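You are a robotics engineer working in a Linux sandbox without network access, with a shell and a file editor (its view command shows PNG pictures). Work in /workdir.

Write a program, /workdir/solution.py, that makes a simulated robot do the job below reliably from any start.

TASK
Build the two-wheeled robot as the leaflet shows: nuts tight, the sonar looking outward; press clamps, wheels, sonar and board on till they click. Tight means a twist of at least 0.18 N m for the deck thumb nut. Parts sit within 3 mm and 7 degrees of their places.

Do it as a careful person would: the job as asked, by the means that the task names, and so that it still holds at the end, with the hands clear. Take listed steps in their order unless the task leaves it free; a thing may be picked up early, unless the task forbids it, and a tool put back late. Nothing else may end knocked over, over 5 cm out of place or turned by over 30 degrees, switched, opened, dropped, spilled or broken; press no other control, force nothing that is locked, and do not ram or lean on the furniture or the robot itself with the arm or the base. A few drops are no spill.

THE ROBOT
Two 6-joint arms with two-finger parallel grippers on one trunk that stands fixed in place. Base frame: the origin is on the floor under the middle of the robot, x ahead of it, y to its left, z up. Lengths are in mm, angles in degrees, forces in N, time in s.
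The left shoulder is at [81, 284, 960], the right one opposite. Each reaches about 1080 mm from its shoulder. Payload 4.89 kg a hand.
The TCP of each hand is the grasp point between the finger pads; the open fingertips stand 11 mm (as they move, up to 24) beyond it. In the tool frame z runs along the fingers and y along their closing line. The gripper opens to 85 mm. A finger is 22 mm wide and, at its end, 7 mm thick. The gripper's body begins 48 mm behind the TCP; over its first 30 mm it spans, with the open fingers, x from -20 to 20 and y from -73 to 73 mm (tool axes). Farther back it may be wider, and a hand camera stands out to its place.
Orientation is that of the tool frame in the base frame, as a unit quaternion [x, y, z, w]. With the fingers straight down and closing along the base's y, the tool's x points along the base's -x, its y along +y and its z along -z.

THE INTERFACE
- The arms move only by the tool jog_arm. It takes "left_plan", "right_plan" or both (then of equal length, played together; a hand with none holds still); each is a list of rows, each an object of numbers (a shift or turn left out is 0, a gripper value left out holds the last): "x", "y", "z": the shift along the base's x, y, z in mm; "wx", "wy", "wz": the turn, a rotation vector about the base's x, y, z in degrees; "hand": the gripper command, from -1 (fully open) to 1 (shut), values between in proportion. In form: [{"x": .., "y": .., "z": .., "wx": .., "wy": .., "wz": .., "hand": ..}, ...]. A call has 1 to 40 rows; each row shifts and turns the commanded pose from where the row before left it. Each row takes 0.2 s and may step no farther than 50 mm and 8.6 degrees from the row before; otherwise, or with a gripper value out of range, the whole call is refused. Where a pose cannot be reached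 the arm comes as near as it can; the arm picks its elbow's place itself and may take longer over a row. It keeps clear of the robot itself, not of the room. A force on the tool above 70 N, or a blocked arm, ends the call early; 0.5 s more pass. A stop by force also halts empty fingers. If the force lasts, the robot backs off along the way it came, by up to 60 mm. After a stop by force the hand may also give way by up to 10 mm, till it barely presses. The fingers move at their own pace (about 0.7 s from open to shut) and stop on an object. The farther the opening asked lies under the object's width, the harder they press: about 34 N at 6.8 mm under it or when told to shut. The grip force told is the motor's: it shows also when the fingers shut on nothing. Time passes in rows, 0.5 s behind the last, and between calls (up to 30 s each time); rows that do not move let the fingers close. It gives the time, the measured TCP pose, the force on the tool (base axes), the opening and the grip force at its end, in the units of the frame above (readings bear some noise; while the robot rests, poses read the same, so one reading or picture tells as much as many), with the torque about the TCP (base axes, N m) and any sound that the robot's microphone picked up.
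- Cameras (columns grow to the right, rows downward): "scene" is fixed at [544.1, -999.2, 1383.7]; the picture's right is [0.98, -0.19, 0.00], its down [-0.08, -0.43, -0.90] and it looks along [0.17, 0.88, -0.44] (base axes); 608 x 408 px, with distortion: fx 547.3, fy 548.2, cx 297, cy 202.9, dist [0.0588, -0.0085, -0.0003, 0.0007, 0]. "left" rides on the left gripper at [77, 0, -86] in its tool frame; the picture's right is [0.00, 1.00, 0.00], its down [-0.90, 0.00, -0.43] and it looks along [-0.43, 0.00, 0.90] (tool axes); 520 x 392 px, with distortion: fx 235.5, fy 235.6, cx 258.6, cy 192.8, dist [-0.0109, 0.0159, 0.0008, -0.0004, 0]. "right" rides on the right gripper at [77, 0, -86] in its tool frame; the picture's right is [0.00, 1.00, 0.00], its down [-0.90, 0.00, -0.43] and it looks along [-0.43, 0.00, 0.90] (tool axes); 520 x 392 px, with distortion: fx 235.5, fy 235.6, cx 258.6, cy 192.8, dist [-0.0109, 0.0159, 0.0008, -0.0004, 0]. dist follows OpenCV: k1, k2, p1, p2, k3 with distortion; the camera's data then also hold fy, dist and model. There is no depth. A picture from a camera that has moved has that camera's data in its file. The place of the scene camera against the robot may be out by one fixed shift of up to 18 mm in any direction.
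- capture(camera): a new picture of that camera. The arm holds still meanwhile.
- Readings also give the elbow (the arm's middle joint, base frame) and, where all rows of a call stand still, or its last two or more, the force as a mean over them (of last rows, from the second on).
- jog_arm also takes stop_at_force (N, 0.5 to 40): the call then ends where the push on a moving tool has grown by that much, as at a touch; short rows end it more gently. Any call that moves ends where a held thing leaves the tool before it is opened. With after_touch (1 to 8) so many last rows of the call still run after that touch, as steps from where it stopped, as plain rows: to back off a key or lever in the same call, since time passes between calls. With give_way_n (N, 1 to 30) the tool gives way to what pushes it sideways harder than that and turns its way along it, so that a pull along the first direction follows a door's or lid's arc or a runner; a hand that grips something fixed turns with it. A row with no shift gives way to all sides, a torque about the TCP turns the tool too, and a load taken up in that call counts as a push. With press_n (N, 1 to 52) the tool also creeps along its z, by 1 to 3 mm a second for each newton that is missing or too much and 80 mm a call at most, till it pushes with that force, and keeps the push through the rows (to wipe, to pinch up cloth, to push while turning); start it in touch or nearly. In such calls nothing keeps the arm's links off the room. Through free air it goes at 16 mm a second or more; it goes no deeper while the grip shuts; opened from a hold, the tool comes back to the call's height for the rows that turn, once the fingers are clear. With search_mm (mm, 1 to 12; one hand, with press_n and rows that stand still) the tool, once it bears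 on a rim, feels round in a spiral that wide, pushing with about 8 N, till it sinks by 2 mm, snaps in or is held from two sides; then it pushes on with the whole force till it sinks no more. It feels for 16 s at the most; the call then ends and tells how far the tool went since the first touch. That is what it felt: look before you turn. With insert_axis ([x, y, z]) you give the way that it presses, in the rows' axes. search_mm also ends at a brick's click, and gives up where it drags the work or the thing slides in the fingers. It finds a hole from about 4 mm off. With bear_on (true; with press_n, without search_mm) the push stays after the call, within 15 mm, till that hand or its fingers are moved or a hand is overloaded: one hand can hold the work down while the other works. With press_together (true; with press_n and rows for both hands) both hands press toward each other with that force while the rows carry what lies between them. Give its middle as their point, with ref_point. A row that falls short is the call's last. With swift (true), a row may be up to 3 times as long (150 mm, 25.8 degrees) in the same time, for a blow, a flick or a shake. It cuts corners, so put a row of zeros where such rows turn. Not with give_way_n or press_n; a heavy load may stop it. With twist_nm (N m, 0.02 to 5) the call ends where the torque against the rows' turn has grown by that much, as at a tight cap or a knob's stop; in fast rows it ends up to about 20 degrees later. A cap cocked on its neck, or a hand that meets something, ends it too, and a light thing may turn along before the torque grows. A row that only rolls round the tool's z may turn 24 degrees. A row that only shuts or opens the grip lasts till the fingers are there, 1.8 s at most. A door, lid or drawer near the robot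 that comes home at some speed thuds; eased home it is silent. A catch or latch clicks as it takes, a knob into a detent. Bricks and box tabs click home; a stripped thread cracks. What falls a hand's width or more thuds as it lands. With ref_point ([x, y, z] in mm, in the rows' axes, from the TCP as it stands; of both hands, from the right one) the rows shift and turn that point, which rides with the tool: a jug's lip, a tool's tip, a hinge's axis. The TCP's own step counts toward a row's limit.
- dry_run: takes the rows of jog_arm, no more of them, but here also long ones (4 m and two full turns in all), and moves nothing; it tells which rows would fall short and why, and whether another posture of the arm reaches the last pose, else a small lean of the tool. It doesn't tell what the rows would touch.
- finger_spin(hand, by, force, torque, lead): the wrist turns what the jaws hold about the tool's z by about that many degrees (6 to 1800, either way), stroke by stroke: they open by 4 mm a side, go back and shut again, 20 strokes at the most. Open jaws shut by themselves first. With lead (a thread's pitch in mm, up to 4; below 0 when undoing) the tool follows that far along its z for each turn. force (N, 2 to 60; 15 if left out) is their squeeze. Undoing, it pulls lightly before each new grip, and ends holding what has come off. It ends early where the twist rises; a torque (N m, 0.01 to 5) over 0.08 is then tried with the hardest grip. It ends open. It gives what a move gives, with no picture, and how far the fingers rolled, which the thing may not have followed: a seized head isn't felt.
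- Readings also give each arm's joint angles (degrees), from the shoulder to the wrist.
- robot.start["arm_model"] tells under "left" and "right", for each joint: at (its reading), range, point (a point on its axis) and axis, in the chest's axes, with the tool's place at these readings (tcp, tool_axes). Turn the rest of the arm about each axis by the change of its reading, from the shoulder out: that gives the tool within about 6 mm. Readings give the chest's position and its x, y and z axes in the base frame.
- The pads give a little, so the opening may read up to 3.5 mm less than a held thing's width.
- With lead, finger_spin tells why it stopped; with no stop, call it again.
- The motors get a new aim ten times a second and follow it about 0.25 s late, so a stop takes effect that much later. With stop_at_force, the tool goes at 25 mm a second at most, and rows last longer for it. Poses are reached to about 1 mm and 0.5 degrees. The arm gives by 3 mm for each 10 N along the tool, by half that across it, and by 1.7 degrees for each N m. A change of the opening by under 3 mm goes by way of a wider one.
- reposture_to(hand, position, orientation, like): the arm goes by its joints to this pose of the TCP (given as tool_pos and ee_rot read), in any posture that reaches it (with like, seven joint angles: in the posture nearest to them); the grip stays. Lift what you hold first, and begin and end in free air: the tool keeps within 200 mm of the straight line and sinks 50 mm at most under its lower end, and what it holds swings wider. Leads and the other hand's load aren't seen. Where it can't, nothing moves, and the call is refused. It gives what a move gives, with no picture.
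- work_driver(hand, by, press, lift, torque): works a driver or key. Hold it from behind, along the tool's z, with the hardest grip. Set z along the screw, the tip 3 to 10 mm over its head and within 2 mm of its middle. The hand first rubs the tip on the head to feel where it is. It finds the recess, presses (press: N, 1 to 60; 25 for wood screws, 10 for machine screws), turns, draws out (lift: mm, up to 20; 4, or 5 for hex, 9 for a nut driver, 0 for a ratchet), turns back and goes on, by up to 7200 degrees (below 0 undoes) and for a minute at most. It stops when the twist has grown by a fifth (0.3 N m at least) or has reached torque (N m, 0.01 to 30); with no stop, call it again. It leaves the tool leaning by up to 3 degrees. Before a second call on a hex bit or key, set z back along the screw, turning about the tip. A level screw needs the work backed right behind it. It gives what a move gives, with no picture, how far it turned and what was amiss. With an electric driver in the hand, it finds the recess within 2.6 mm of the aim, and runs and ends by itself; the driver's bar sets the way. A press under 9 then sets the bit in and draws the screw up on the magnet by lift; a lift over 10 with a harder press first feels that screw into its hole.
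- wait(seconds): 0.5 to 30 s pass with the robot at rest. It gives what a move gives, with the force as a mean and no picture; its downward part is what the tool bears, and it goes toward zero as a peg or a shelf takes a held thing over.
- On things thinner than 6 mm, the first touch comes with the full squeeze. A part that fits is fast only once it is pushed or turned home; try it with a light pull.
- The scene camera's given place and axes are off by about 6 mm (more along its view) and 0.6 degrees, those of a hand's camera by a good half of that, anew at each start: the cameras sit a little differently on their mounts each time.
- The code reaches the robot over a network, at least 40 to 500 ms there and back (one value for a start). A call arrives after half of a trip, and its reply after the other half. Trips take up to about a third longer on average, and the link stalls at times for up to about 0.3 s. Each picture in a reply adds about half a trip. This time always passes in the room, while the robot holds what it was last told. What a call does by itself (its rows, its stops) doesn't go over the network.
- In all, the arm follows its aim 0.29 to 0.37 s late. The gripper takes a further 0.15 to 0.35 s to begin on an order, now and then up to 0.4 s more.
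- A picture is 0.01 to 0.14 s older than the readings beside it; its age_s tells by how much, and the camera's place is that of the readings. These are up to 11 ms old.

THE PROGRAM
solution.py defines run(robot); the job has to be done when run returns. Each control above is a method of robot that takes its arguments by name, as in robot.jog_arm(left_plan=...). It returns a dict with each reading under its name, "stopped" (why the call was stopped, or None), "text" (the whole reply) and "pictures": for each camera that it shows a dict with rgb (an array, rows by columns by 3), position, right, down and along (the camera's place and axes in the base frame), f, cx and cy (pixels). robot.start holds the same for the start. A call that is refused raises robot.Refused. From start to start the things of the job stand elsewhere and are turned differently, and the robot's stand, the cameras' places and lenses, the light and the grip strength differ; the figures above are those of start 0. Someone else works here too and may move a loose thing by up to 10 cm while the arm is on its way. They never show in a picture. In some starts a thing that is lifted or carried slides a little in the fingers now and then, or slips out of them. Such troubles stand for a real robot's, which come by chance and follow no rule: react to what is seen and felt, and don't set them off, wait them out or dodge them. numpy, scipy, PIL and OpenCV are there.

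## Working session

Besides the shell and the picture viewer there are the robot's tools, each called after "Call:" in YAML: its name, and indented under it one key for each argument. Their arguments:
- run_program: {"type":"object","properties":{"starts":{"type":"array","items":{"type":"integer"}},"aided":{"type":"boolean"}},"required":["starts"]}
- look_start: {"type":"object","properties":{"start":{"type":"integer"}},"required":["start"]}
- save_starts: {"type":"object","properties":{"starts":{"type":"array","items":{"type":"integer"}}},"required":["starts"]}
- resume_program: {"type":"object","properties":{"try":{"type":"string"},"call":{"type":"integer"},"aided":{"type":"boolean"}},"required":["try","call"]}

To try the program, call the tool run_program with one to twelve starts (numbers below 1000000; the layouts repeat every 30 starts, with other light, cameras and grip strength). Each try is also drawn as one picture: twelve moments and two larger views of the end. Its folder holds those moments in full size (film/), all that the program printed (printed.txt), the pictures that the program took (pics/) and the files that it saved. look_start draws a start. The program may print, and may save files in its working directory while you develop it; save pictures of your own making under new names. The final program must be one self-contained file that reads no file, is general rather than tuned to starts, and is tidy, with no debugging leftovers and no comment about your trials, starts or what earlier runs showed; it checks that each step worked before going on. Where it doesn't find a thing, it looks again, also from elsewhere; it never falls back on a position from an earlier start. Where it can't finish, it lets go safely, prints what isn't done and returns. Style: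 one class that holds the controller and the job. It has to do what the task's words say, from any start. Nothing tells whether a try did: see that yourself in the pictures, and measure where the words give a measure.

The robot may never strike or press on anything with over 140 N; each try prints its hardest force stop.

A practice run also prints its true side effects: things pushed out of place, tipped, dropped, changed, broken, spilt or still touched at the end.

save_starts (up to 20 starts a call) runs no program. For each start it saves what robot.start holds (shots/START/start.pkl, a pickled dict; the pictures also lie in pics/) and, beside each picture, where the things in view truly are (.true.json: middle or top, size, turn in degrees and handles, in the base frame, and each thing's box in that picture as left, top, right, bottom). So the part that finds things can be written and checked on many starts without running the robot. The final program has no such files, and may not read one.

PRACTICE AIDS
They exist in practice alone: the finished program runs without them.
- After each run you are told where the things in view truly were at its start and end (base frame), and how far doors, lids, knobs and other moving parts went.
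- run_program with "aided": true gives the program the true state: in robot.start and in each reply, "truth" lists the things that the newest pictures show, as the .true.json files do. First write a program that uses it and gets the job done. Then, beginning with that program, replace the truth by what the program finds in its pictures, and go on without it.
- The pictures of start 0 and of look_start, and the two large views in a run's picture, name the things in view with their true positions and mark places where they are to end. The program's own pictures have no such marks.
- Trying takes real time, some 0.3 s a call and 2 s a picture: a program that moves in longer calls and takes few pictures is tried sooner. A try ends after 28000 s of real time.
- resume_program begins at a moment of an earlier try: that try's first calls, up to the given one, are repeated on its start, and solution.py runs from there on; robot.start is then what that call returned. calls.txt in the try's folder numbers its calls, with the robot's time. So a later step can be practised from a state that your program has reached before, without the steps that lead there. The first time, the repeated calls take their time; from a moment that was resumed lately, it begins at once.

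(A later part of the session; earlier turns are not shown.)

View /tmp/m.png

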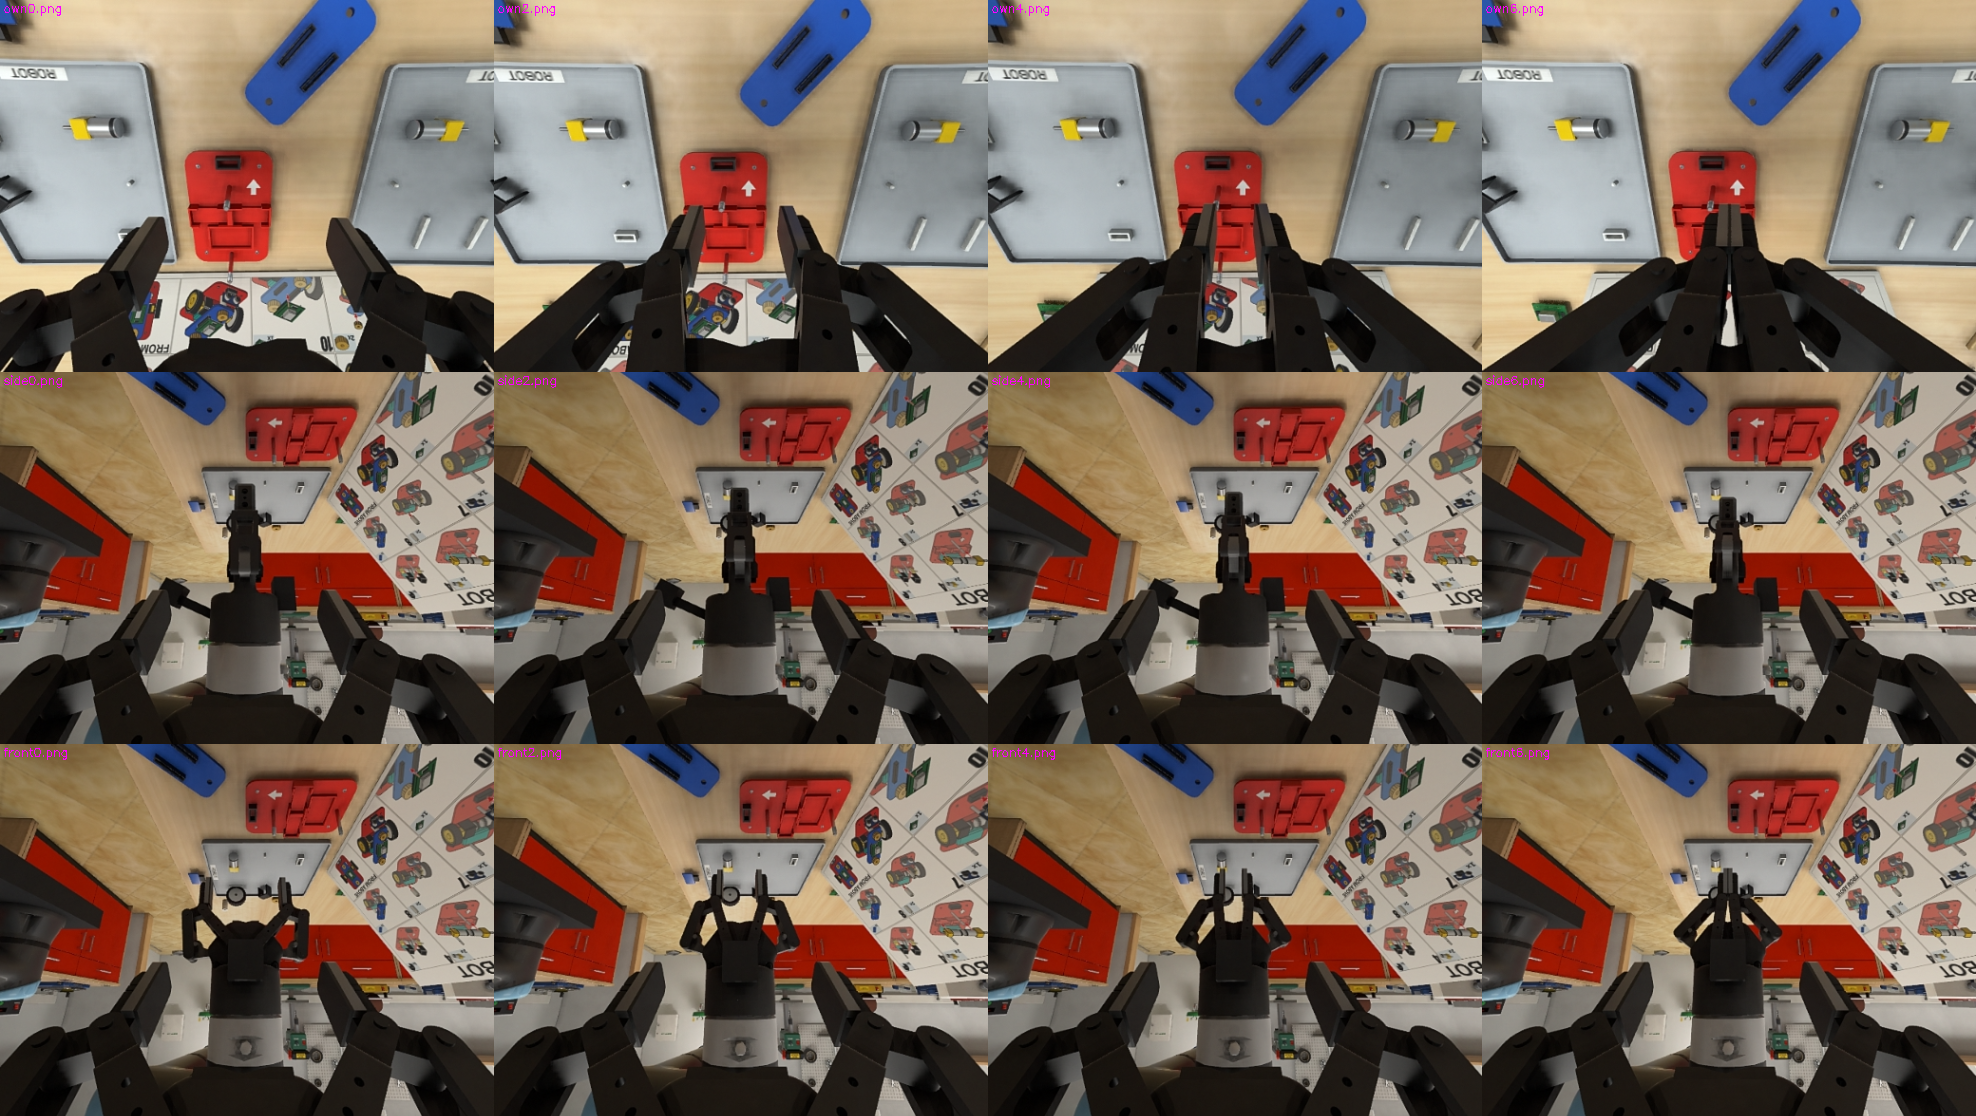

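```bash
cd /workdir; cat > dev/vis0.py <<'E'
"""first fitter, used for measuring the shapes"""
import numpy as np, cv2, json
from scipy.spatial import ConvexHull
from scipy.spatial.transform import Rotation as Rot
def rz(a): return Rot.from_euler('z', a, degrees=True).as_matrix()
def unit(v): return v/np.maximum(np.linalg.norm(v,axis=-1,keepdims=True),1e-9)
def pose(p=(0,0,0),R=np.eye(3)):
    T=np.eye(4);T[:3,:3]=R;T[:3,3]=p;return T
def move(T,P): return P@T[:3,:3].T+T[:3,3]
def twist(v): return pose(v[:3],Rot.from_rotvec(np.radians(v[3:6])).as_matrix())
def rect(x0,x1,y0,y1,r=0):
    if not r: return np.array([[x0,y0],[x1,y0],[x1,y1],[x0,y1]],float)
    a=np.radians(np.linspace(0,90,7))
    return np.vstack([np.c_[cx+r*np.cos(a+k*np.pi/2),cy+r*np.sin(a+k*np.pi/2)] for k,(cx,cy) in enumerate(((x1-r,y1-r),(x0+r,y1-r),(x0+r,y0+r),(x1-r,y0+r)))])
def circle(r,x=0,y=0,n=32):
    a=np.arange(n)*2*np.pi/n; return np.c_[x+r*np.cos(a),y+r*np.sin(a)]
def lift(o,z,axis=2): return np.roll(np.c_[o,np.full(len(o),z)],(axis+1)%3,axis=1)
def prism(o,z0,z1,axis=2): return np.vstack([lift(o,z0,axis),lift(o,z1,axis)])
def box(x0,x1,y0,y1,z0,z1): return prism(rect(x0,x1,y0,y1),z0,z1)
def solid_edges(V):
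    h=ConvexHull(V); E=[]
    for i,(s,nb) in enumerate(zip(h.simplices,h.neighbors)):
        for k,j in enumerate(nb):
            if j>i and h.equations[i,:3]@h.equations[j,:3]<0.9999:
                a,b=np.delete(s,k); E.append((V[a],V[b],h.equations[i,:3],h.equations[j,:3]))
    return np.unique(h.equations.round(5),axis=0),E
class Shape:
    def __init__(s,solids,marks=(),step=1.0):
        s.planes=[];P=[];T=[];N1=[];N2=[];K=[]
        def add(a,b,n1,n2,k):
            n=max(1,int(round(np.linalg.norm(b-a)/step)))
            for t in (np.arange(n)+.5)/n: P.append(a+t*(b-a));T.append(unit(b-a));N1.append(n1);N2.append(n2);K.append(k)
        for k,V in enumerate(solids):
            pl,E=solid_edges(V); s.planes.append(pl)
            for e in E: add(*e,k)
        for k,(L,n) in enumerate(marks):
            n=np.array(n,float)
            for a,b in zip(L,np.roll(L,-1,0)): add(a,b,n,n,100+k)
        s.P,s.T,s.N1,s.N2,s.K=map(np.array,(P,T,N1,N2,K))
        s.crease=((s.N1*s.N2).sum(1)<0.8)|(s.K>=100)
    def hidden(s,P,eye):
        D=eye-P; out=np.zeros(len(P),bool)
        for pl in s.planes:
            a=P@pl[:,:3].T+pl[:,3]+0.05; b=D@pl[:,:3].T
            t=-a/np.where(abs(b)<1e-9,1e-9,b)
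            lo=np.where(b<0,t,0).max(1); hi=np.where(b>=0,t,1).min(1)
            out|=np.maximum(lo,0)<hi
        return out
    def visible(s,eye):
        D=unit(eye-s.P); f1=(D*s.N1).sum(1); f2=(D*s.N2).sum(1)
        sil=f1*f2<0
        i=np.where(sil|(s.crease&(f1>0)&(f2>0)))[0]
        i=i[~s.hidden(s.P[i],eye)]
        return i,sil[i]
class View:
    def __init__(s,f):
        c=json.load(open(f+'.json')); s.c=c; s.name=f
        s.rgb=cv2.imread(f+'.png')[:,:,::-1].copy()
        U,_,V=np.linalg.svd(np.c_[c['right'],c['down'],c['along']]); s.T0=pose(c['position'],U@V); s.T=s.T0
        s.F=cv2.GaussianBlur(cv2.cvtColor(s.rgb.astype(np.float32)/255,cv2.COLOR_RGB2Lab),(0,0),0.6)
    def proj(s,P):
        Q=(P-s.T[:3,3])@s.T[:3,:3]; x=Q[:,0]/Q[:,2];y=Q[:,1]/Q[:,2]; c=s.c
        k1,k2,p1,p2,k3=c['dist']; r2=x*x+y*y; g=1+k1*r2+k2*r2**2
        return np.c_[c['f']*(x*g+2*p1*x*y+p2*(r2+2*x*x))+c['cx'],c['fy']*(y*g+p1*(r2+2*y*y)+2*p2*x*y)+c['cy']]
    def ray(s,uv):
        c=s.c;K=np.array([[c['f'],0,c['cx']],[0,c['fy'],c['cy']],[0,0,1]])
        n=cv2.undistortPoints(np.array(uv,float).reshape(-1,1,2),K,np.array(c['dist'],float)).reshape(-1,2)
        return unit(np.c_[n,np.ones(len(n))]@s.T[:3,:3].T)
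    def edges(s,uv,n,sig):
        o=np.arange(-np.ceil(2.5*sig+1),np.ceil(2.5*sig+1)+.1,.5); t=np.c_[-n[:,1],n[:,0]]
        prof=0
        for k in (-1,0,1):
            m=(uv[:,None]+o[None,:,None]*n[:,None]+k*t[:,None]).astype(np.float32)
            prof=prof+cv2.remap(s.F,m[...,0],m[...,1],cv2.INTER_CUBIC,borderMode=cv2.BORDER_REPLICATE)/3
        g=np.linalg.norm(prof[:,2:]-prof[:,:-2],axis=2); o=o[1:-1]
        pk=(g[:,1:-1]>=g[:,2:])&(g[:,1:-1]>g[:,:-2])
        sc=pk*g[:,1:-1]*np.exp(-o[1:-1]**2/2/sig**2); j=sc.argmax(1)+1; r=np.arange(len(uv))
        a,b,c=g[r,j-1],g[r,j],g[r,j+1]
        d=o[j]+0.25*(a-c)/np.minimum(a-2*b+c,-1e-6)
        return np.clip(d,-9,9),np.where(sc.max(1)>0,b,0)
def overlay(v,items,sc=4,crop=None):
    im=cv2.resize(v.rgb[:,:,::-1],None,fx=sc,fy=sc,interpolation=cv2.INTER_CUBIC); U=[]
    for sh,T in items:
        i,sil=sh.visible(move(np.linalg.inv(T),v.T[:3,3])); uv=v.proj(move(T,sh.P[i])); U.append(uv)
        for p,q in zip((uv+.5)*sc-.5,sil): cv2.circle(im,(int(round(p[0])),int(round(p[1]))),1,(0,255,0) if q else (255,255,0),-1)
    if crop:
        c=(np.vstack(U).min(0)+np.vstack(U).max(0))/2
        im=cv2.getRectSubPix(im,(crop[0]*sc,crop[1]*sc),(int(c[0]*sc),int(c[1]*sc)))
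    return im
def grid(ims,cols):
    ims=list(ims)+[np.zeros_like(ims[0])]*(-len(ims)%cols)
    return np.vstack([np.hstack(ims[i:i+cols]) for i in range(0,len(ims),cols)])
def tri(obs):
    A=np.zeros((3,3));b=np.zeros(3)
    for v,uv in obs:
        r=v.ray(uv)[0]; M=np.eye(3)-np.outer(r,r); A+=M;b+=M@v.T[:3,3]
    return np.linalg.solve(A,b)
E
cat > /tmp/a.py <<'E'
import sys;sys.path.insert(0,'dev')
from vis0 import *
from scipy.optimize import least_squares
V={i:View(f'runs/007_start271/chassis{i}') for i in range(11)}
def m(i,x,y):
    ox,oy={0:(0,0),3:(936,0),5:(0,728),9:(936,728)}[i]
    return V[i],((x-ox+.5)/2.6-.5+80,(y-oy+.5)/2.6-.5+30)
pts={'screwFR':[m(0,203,288),m(3,1504,222),m(5,659,957),m(9,1597,1131)],
'screwFL':[m(0,278,446),m(3,1294,223),m(5,275,957),m(9,1688,1041)],
'screwRR':[m(0,737,285),m(3,1506,605),m(5,561,1171),m(9,1214,1130)],
'screwRL':[m(0,661,444),m(3,1297,605),m(5,376,1171),m(9,1120,1040)],
'arrowtip':[m(0,278,305),m(3,1487,272),m(5,606,1005)],
'studF':[m(0,318,532),m(3,1401,267),m(5,467,1258),m(9,1546,1270)],
'sockFR':[m(0,176,376),m(3,1443,174),m(5,551,961)],
}
for k,o in pts.items():
    P=tri(o); print(k,P.round(1),[ (v.proj(P[None])[0]-uv).round(1) for v,uv in o])
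E
python3 /tmp/a.py
```

```text
screwFR [664.7 -83.4 749.3] [array([-3.8,  0.7]), array([-0.8,  2.2]), array([ 0.2, -1.3]), array([-0.9,  0.3])]
screwFL [ 665.4 -152.7  749.2] [array([-2.5,  0.3]), array([-0.3,  2.5]), array([-0.9, -1. ]), array([-0.8,  0.8])]
screwRR [791.9 -81.9 749.6] [array([-2.3, -0.5]), array([-0.1,  1.5]), array([ 0.2, -0.3]), array([-0.2,  0.7])]
screwRL [ 792.3 -151.6  749.4] [array([-1.9, -0.4]), array([0.1, 2. ]), array([-0.2, -0.6]), array([-0. ,  1.2])]
arrowtip [681.4 -88.9 749.2] [array([-3.1,  0.3]), array([-0.7,  2.3]), array([ 0.7, -0.1])]
studF [ 691.6 -117.4  797.6] [array([-3.6,  2.3]), array([-0.4,  3.1]), array([ 0.5, -3.4]), array([-0.6,  1.1])]
sockFR [ 653.1 -104.4  759.3] [array([-3.1,  1. ]), array([-0.8,  2.7]), array([ 1. , -0.7])]
```

```bash
cd /workdir; cat > dev/measure.py <<'E'
import sys;sys.path.insert(0,'dev')
from vis0 import *
def bundle(objs,views,cal,free_cal=True,sigs=(3,3,2,2,1.5,1,1,1),verbose=True):
    """objs: dict name -> dict(T, build, prm, free, views, dof)"""
    for sig in sigs:
        for v in views.values(): v.T=v.T0@twist(cal)
        cols=6; off={}
        for k,o in objs.items(): off[k]=cols; cols+=6+len(o['free'])
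        J=[];r=[];W=[]
        for k,o in objs.items():
            sh=o['build'](**o['prm']); o['sh']=sh
            alt=[]
            for p in o['free']:
                q=dict(o['prm']); q[p]+=1e-3; s2=o['build'](**q); alt.append(s2)
            from scipy.spatial import cKDTree
            dP=[(s2.P[cKDTree(s2.P).query(sh.P)[1]]-sh.P)/1e-3 for s2 in alt]
            dP=[np.where(np.linalg.norm(d,axis=1,keepdims=True)<5,d,0) for d in dP]
            for vn in o['views']:
                v=views[vn]; T=o['T']; i,sil=sh.visible(move(np.linalg.inv(T),v.T[:3,3]))
                P=sh.P[i]; uv=v.proj(move(T,P)); t=v.proj(move(T,P+.1*sh.T[i]))-uv; ln=np.linalg.norm(t,axis=1); t=unit(t); n=np.c_[t[:,1],-t[:,0]]
                ok=(uv[:,1]<228+np.maximum(0,70-abs(uv[:,0]-259))*3)&(uv[:,1]>3)&(uv[:,0]>3)&(uv[:,0]<516)
                d,g=v.edges(uv,n,sig)
                Jk=np.zeros((len(i),cols))
                for a in range(6):
                    e=np.eye(6)[a]*.01
                    Jk[:,off[k]+a]=((v.proj(move(T@twist(e),P))-uv)*n).sum(1)/.01
                    T1=v.T; v.T=v.T0@twist(cal+e); Jk[:,a]=((v.proj(move(T,P))-uv)*n).sum(1)/.01; v.T=T1
                for a,q in enumerate(dP): Jk[:,off[k]+6+a]=((v.proj(move(T,P+.01*q[i]))-uv)*n).sum(1)/.01
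                J.append(Jk);r.append(d);W.append(ok*np.minimum(1,g/12)**2*np.minimum(1,ln*10/1.5))
        J=np.vstack(J);r=np.concatenate(r);W=np.concatenate(W); x=np.zeros(cols)
        lam=np.full(cols,1e-2); lam[:6]=1e-2 if free_cal else 1e9
        for k,o in objs.items():
            for a in range(6):
                if a not in o['dof']: lam[off[k]+a]=1e9
            lam[off[k]+6:off[k]+6+len(o['free'])]=.5
        for it in range(6):
            w=W/(1+((r-J@x)/(.4*sig))**2)
            x=np.linalg.solve(J.T@(J*w[:,None])+np.diag(lam),J.T@(w*r))
        cal=cal+x[:6]
        for k,o in objs.items():
            o['T']=o['T']@twist(x[off[k]:off[k]+6])
            for a,p in enumerate(o['free']): o['prm'][p]+=x[off[k]+6+a]
        res=np.sqrt((w*(r-J@x)**2).sum()/w.sum())
    for v in views.values(): v.T=v.T0@twist(cal)
    if verbose:
        print('cal',cal.round(2),'rms',round(res,3))
        for k,o in objs.items(): print(k,o['T'][:3,3].round(2),Rot.from_matrix(o['T'][:3,:3]).as_euler('xyz',degrees=True).round(2),{p:round(float(q),2) for p,q in o['prm'].items()})
    return cal
UP=(0,0,1)
def chassis(zt=10,th=4,L=79,W=49,rc=16,sx=66,sl=7,sw=14,sh=12,sil=4,siw=11,s1=36,s2=-64,sr=3,sz=59,ch=9,cw=13.5,ce=49,cy0=37,cm=15,bx=-35,bl=18,bw=28,bh=4,ax=47,ay=-28):
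    S=[prism(rect(-L,L,-W,W,rc),zt-th,zt),box(sx-sl,sx+sl,-sw,sw,zt,zt+sh),prism(circle(sr,s1,0,16),zt,sz),prism(circle(sr,s2,0,16),zt,sz)]
    for s in (-1,1):
        S+=[box(-cw,cw,s*(ce-2.5),s*ce,zt,zt+ch)]
        for q in (-1,1): S+=[box(q*(cw-2.5),q*cw,s*cy0,s*ce,zt,zt+ch)]
        S+=[box(s*(cw-2.5),s*cw,-cm,cm,zt,zt+ch)]
        S+=[box(bx-bl,bx+bl,s*(bw-2.5),s*bw,zt,zt+bh),box(bx+s*(bl-2.5),bx+s*bl,-bw,bw,zt,zt+bh)]
    arrow=np.array([[0,0],[-11,8],[-11,3],[-20,3],[-20,-3],[-11,-3],[-11,-8]])+[ax,ay]
    return Shape(S,[(lift(arrow,zt),UP),(lift(rect(sx-sil,sx+sil,-siw,siw),zt+sh),UP)])
def deck(L=64,W=27,rc=12,th=4,hx=50,hr=3.5,sl=22,sy=16,sw=3,sz=12):
    return Shape([prism(rect(-L,L,-W,W,rc),0,th)]+[box(-sl,sl,s*sy-sw,s*sy+sw,th,sz) for s in (-1,1)],[(lift(circle(hr,s*hx,0,16),th),UP) for s in (-1,1)])
def sonar(W=23,L=10,z0=11,z1=14,pl=23,pw=10,p0=8,p1=14,er=8,ey=12):
    return Shape([box(-L,L,-W,W,z0,z1),box(L,pl,-pw,pw,p0,p1)]+[prism(circle(er,0,s*ey,24),0,z0) for s in (-1,1)])
def motor(g=10,g0=-1,g1=15,cr=10,c0=-28,br=3,b1=18.5,sr=2,s1=28.5,zc=10):
    return Shape([box(g0,g1,-g,g,zc-g,zc+g),prism(circle(cr,0,zc),c0,g0,0),prism(circle(br,0,zc,16),g1,b1,0),prism(circle(sr,0,zc,16),b1,s1,0)])
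def wheel(r=25.5,t=8,zc=26,hr=19,br=3):
    return Shape([prism(circle(r,0,zc,48),-t,t,0)],[(lift(circle(hr,0,zc),s*t,0),(s,0,0)) for s in (-1,1)]+[(lift(circle(br,0,zc,16),t,0),(1,0,0))])
def clamp(a=11,b=14,h=29,t=3,l=2.5):
    return Shape([box(-a,a,-b,b,h-t,h)]+[box(-a,a,s*b,s*(b-l),0,h-t) for s in (-1,1)])
def board(a=21,b=25,z0=8,z1=10,sa=9,sb=12.5,h=19):
    return Shape([box(-a,a,-b,b,z0,z1),box(-sa,sa,-sb,sb,z1,h)])
def nut(r=12.6,h=14,hr=3): return Shape([prism(circle(r),0,h)],[(lift(circle(hr,n=16),h),UP)])
def pillar(r=8,h=32,hr=3.5): return Shape([prism(circle(r),0,h)],[(lift(circle(hr,n=16),h),UP)])
import inspect,glob,pickle
def obj(f,p,yaw,free=None,dof=(0,1,5),**kw):
    prm={k:float(v.default) for k,v in inspect.signature(f).parameters.items()}; prm.update(kw)
    return dict(T=pose(p,rz(yaw)),build=f,prm=prm,free=list(prm) if free is None else free,dof=dof,views=sorted(k for k in V if k.rstrip('0123456789')==f.__name__))
if __name__=='__main__':
    V={f.split('/')[-1][:-4]:View(f[:-4]) for f in glob.glob('runs/007_start271/*.png') if 'film' not in f and 'batt' not in f}
    O={'chassis':obj(chassis,(729,-118,740),180,['zt']),'deck':obj(deck,(563,-44,740),138,[])}
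    cal=bundle(O,V,np.zeros(6),sigs=(4,4,3,3,2,2,1.5,1))
    O={'chassis':obj(chassis,O['chassis']['T'][:3,3],180,zt=O['chassis']['prm']['zt']),'deck':obj(deck,(563,-44,740),138),
       'sonar':obj(sonar,(527,-318,740),0),'motor':obj(motor,(625,-258,744),-87),'wheel':obj(wheel,(625,-375,744),90),'clamp':obj(clamp,(700,-375,744),130),
       'board':obj(board,(923,-387,740),-6),'nut':obj(nut,(739,-437,740),0,dof=(0,1)),'pillar':obj(pillar,(588,-461,740),0,dof=(0,1))}
    cal=bundle(O,V,cal,sigs=(2,2,1.5,1.5,1,1,1))
    pickle.dump((cal,{k:(o['T'],o['prm']) for k,o in O.items()}),open('dev/meas.pkl','wb'))
    o=O['chassis']; cv2.imwrite('/tmp/m.png',grid([overlay(V[f'chassis{i}'],[(o['sh'],o['T'])],3,(310,230)) for i in (0,3,5,9)],2))
    cv2.imwrite('/tmp/m2.png',grid([overlay(V[k+str(i)],[(O[k]['sh'],O[k]['T'])],4,(120,100)) for k,ii in (('sonar',(1,5,6,8)),('motor',(0,4)),('wheel',(0,5)),('clamp',(0,5)),('board',(1,3)),('nut',(2,)),('pillar',(1,)),('deck',(0,4))) for i in ii],4))
E
time python3 dev/measure.py
```

```text
cal [-0.57  2.21  2.91 -0.   -0.15 -0.14] rms 0.391
chassis [ 729.39 -118.37  740.  ] [  -0.      0.   -179.63] {'zt': 11.41, 'th': 4.0, 'L': 79.0, 'W': 49.0, 'rc': 16.0, 'sx': 66.0, 'sl': 7.0, 'sw': 14.0, 'sh': 12.0, 'sil': 4.0, 'siw': 11.0, 's1': 36.0, 's2': -64.0, 'sr': 3.0, 'sz': 59.0, 'ch': 9.0, 'cw': 13.5, 'ce': 49.0, 'cy0': 37.0, 'cm': 15.0, 'bx': -35.0, 'bl': 18.0, 'bw': 28.0, 'bh': 4.0, 'ax': 47.0, 'ay': -28.0}
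deck [562.93 -43.05 740.  ] [ -0.    -0.   137.56] {'L': 64.0, 'W': 27.0, 'rc': 12.0, 'th': 4.0, 'hx': 50.0, 'hr': 3.5, 'sl': 22.0, 'sy': 16.0, 'sw': 3.0, 'sz': 12.0}
cal [-0.32  2.69  2.13  0.06 -0.22 -0.16] rms 0.301
chassis [ 729.43 -118.35  740.  ] [  -0.      0.   -179.63] {'zt': 11.6, 'th': 3.84, 'L': 79.31, 'W': 49.17, 'rc': 16.54, 'sx': 68.29, 'sl': 6.41, 'sw': 13.39, 'sh': 9.94, 'sil': 6.46, 'siw': 13.44, 's1': 36.23, 's2': -64.11, 'sr': 2.8, 'sz': 58.52, 'ch': 9.75, 'cw': 13.49, 'ce': 49.1, 'cy0': 37.75, 'cm': 14.46, 'bx': -34.92, 'bl': 18.4, 'bw': 28.39, 'bh': 3.92, 'ax': 46.24, 'ay': -28.06}
deck [562.89 -43.02 740.  ] [ -0.     0.   137.55] {'L': 64.19, 'W': 27.13, 'rc': 12.44, 'th': 4.72, 'hx': 50.14, 'hr': 3.55, 'sl': 20.36, 'sy': 16.06, 'sw': 3.25, 'sz': 11.48}
sonar [ 528.46 -317.39  740.  ] [-0.   -0.   -0.18] {'W': 22.97, 'L': 11.44, 'z0': 11.06, 'z1': 13.49, 'pl': 23.24, 'pw': 10.05, 'p0': 7.99, 'p1': 13.55, 'er': 7.73, 'ey': 12.72}
motor [ 625.3 -257.2  744. ] [  0.     0.   -90.27] {'g': 9.87, 'g0': -1.61, 'g1': 14.16, 'cr': 10.03, 'c0': -26.76, 'br': 3.32, 'b1': 18.59, 'sr': 0.46, 's1': 28.62, 'zc': 9.61}
wheel [ 625.31 -374.5   744.  ] [-0.   -0.   89.92] {'r': 25.87, 't': 7.9, 'zc': 25.49, 'hr': 19.08, 'br': 3.41}
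clamp [ 700.33 -374.43  744.  ] [ -0.    -0.   130.28] {'a': 10.94, 'b': 14.13, 'h': 27.47, 't': 0.82, 'l': 2.91}
board [ 923.88 -386.41  740.  ] [ 0.   -0.   -6.46] {'a': 21.01, 'b': 25.05, 'z0': 8.12, 'z1': 9.22, 'sa': 9.03, 'sb': 12.04, 'h': 17.41}
nut [ 739.38 -436.73  740.  ] [-0.  0.  0.] {'r': 12.75, 'h': 14.02, 'hr': 3.28}
pillar [ 588.27 -460.24  740.  ] [-0.  0. -0.] {'r': 8.0, 'h': 31.87, 'hr': 3.3}
real	0m46.492s
user	0m50.003s
sys	0m2.376s
```

View /tmp/m.png

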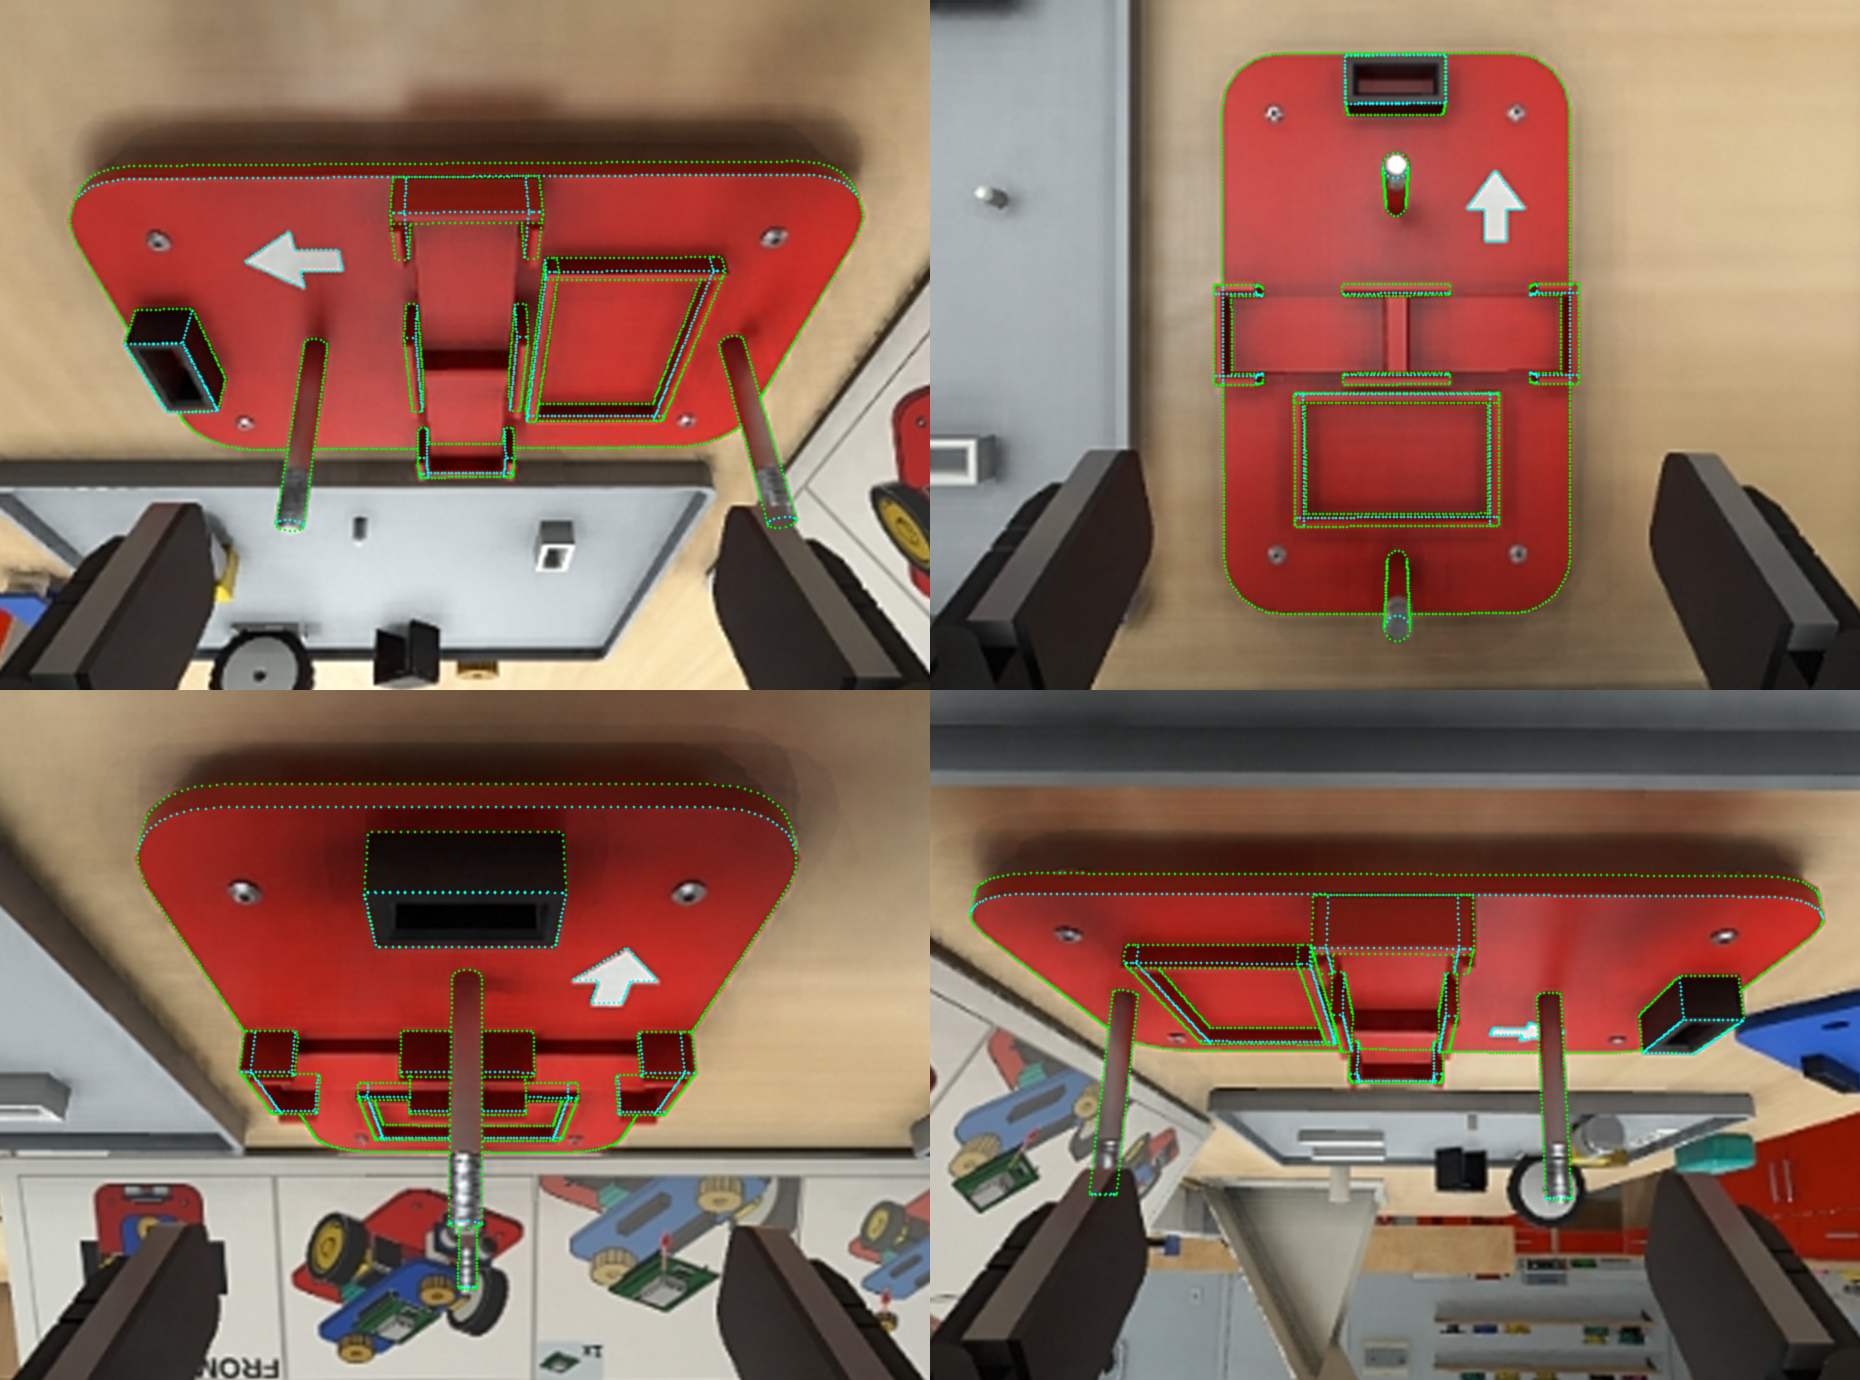

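View /tmp/m2.png

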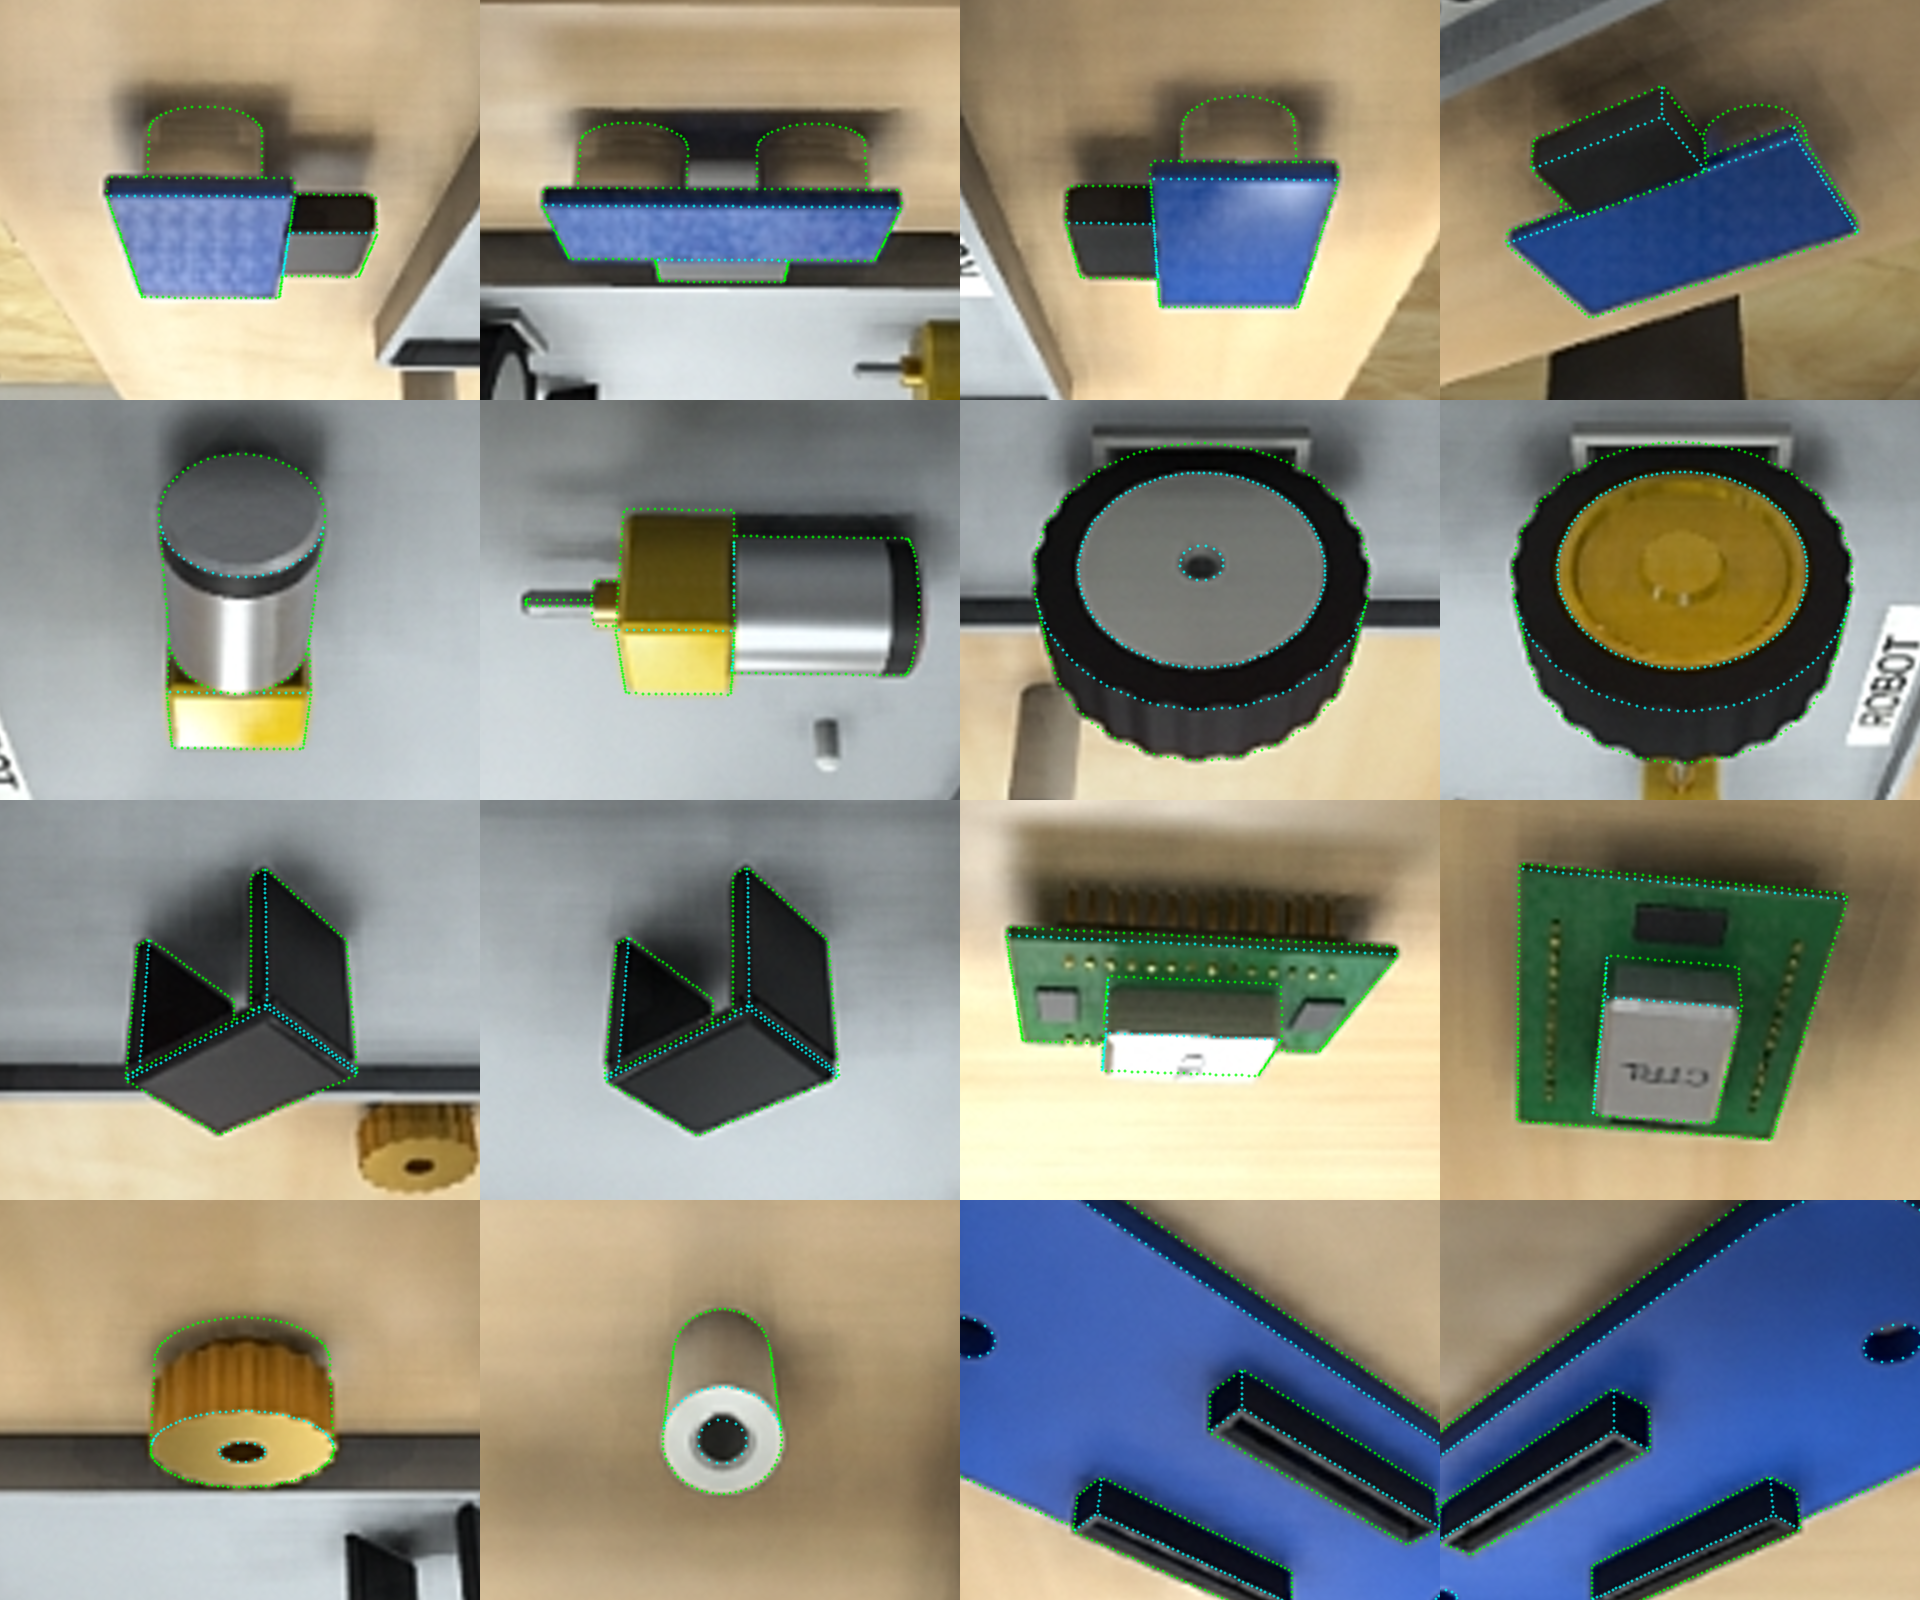

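```bash
cd /workdir; cat > /tmp/a.py <<'E'
import sys;sys.path.insert(0,'dev')
from vis0 import *
ims=[]
for kind,i in (('front',0),('front',3),('front',6),('side',3)):
    v=View(f'runs/008_start271/{kind}{i}')
    Y,Z=np.meshgrid(np.linspace(-100,100,800),np.linspace(-170,40,840))
    P=np.stack([650+Y,-100+0*Y,900-Z],-1).reshape(-1,3)
    uv=v.proj(P).reshape(*Y.shape,2).astype(np.float32)
    im=cv2.remap(v.rgb[:,:,::-1],uv[...,0],uv[...,1],cv2.INTER_CUBIC); im=(255*(im/255)**.5).astype(np.uint8)
    for y in range(-100,101,20): cv2.line(im,(400+4*y,0),(400+4*y,840),(0,255,0),1); cv2.putText(im,str(y),(400+4*y,835),0,.5,(255,0,0),2)
    for z in range(-160,41,20): cv2.line(im,(0,680+4*z),(800,680+4*z),(0,255,0),1); cv2.putText(im,str(z),(0,680+4*z),0,.5,(255,0,0),2)
    ims.append(im)
cv2.imwrite('/tmp/m.png',grid(ims,2))
E
python3 /tmp/a.py
```

```text
(no output)
```

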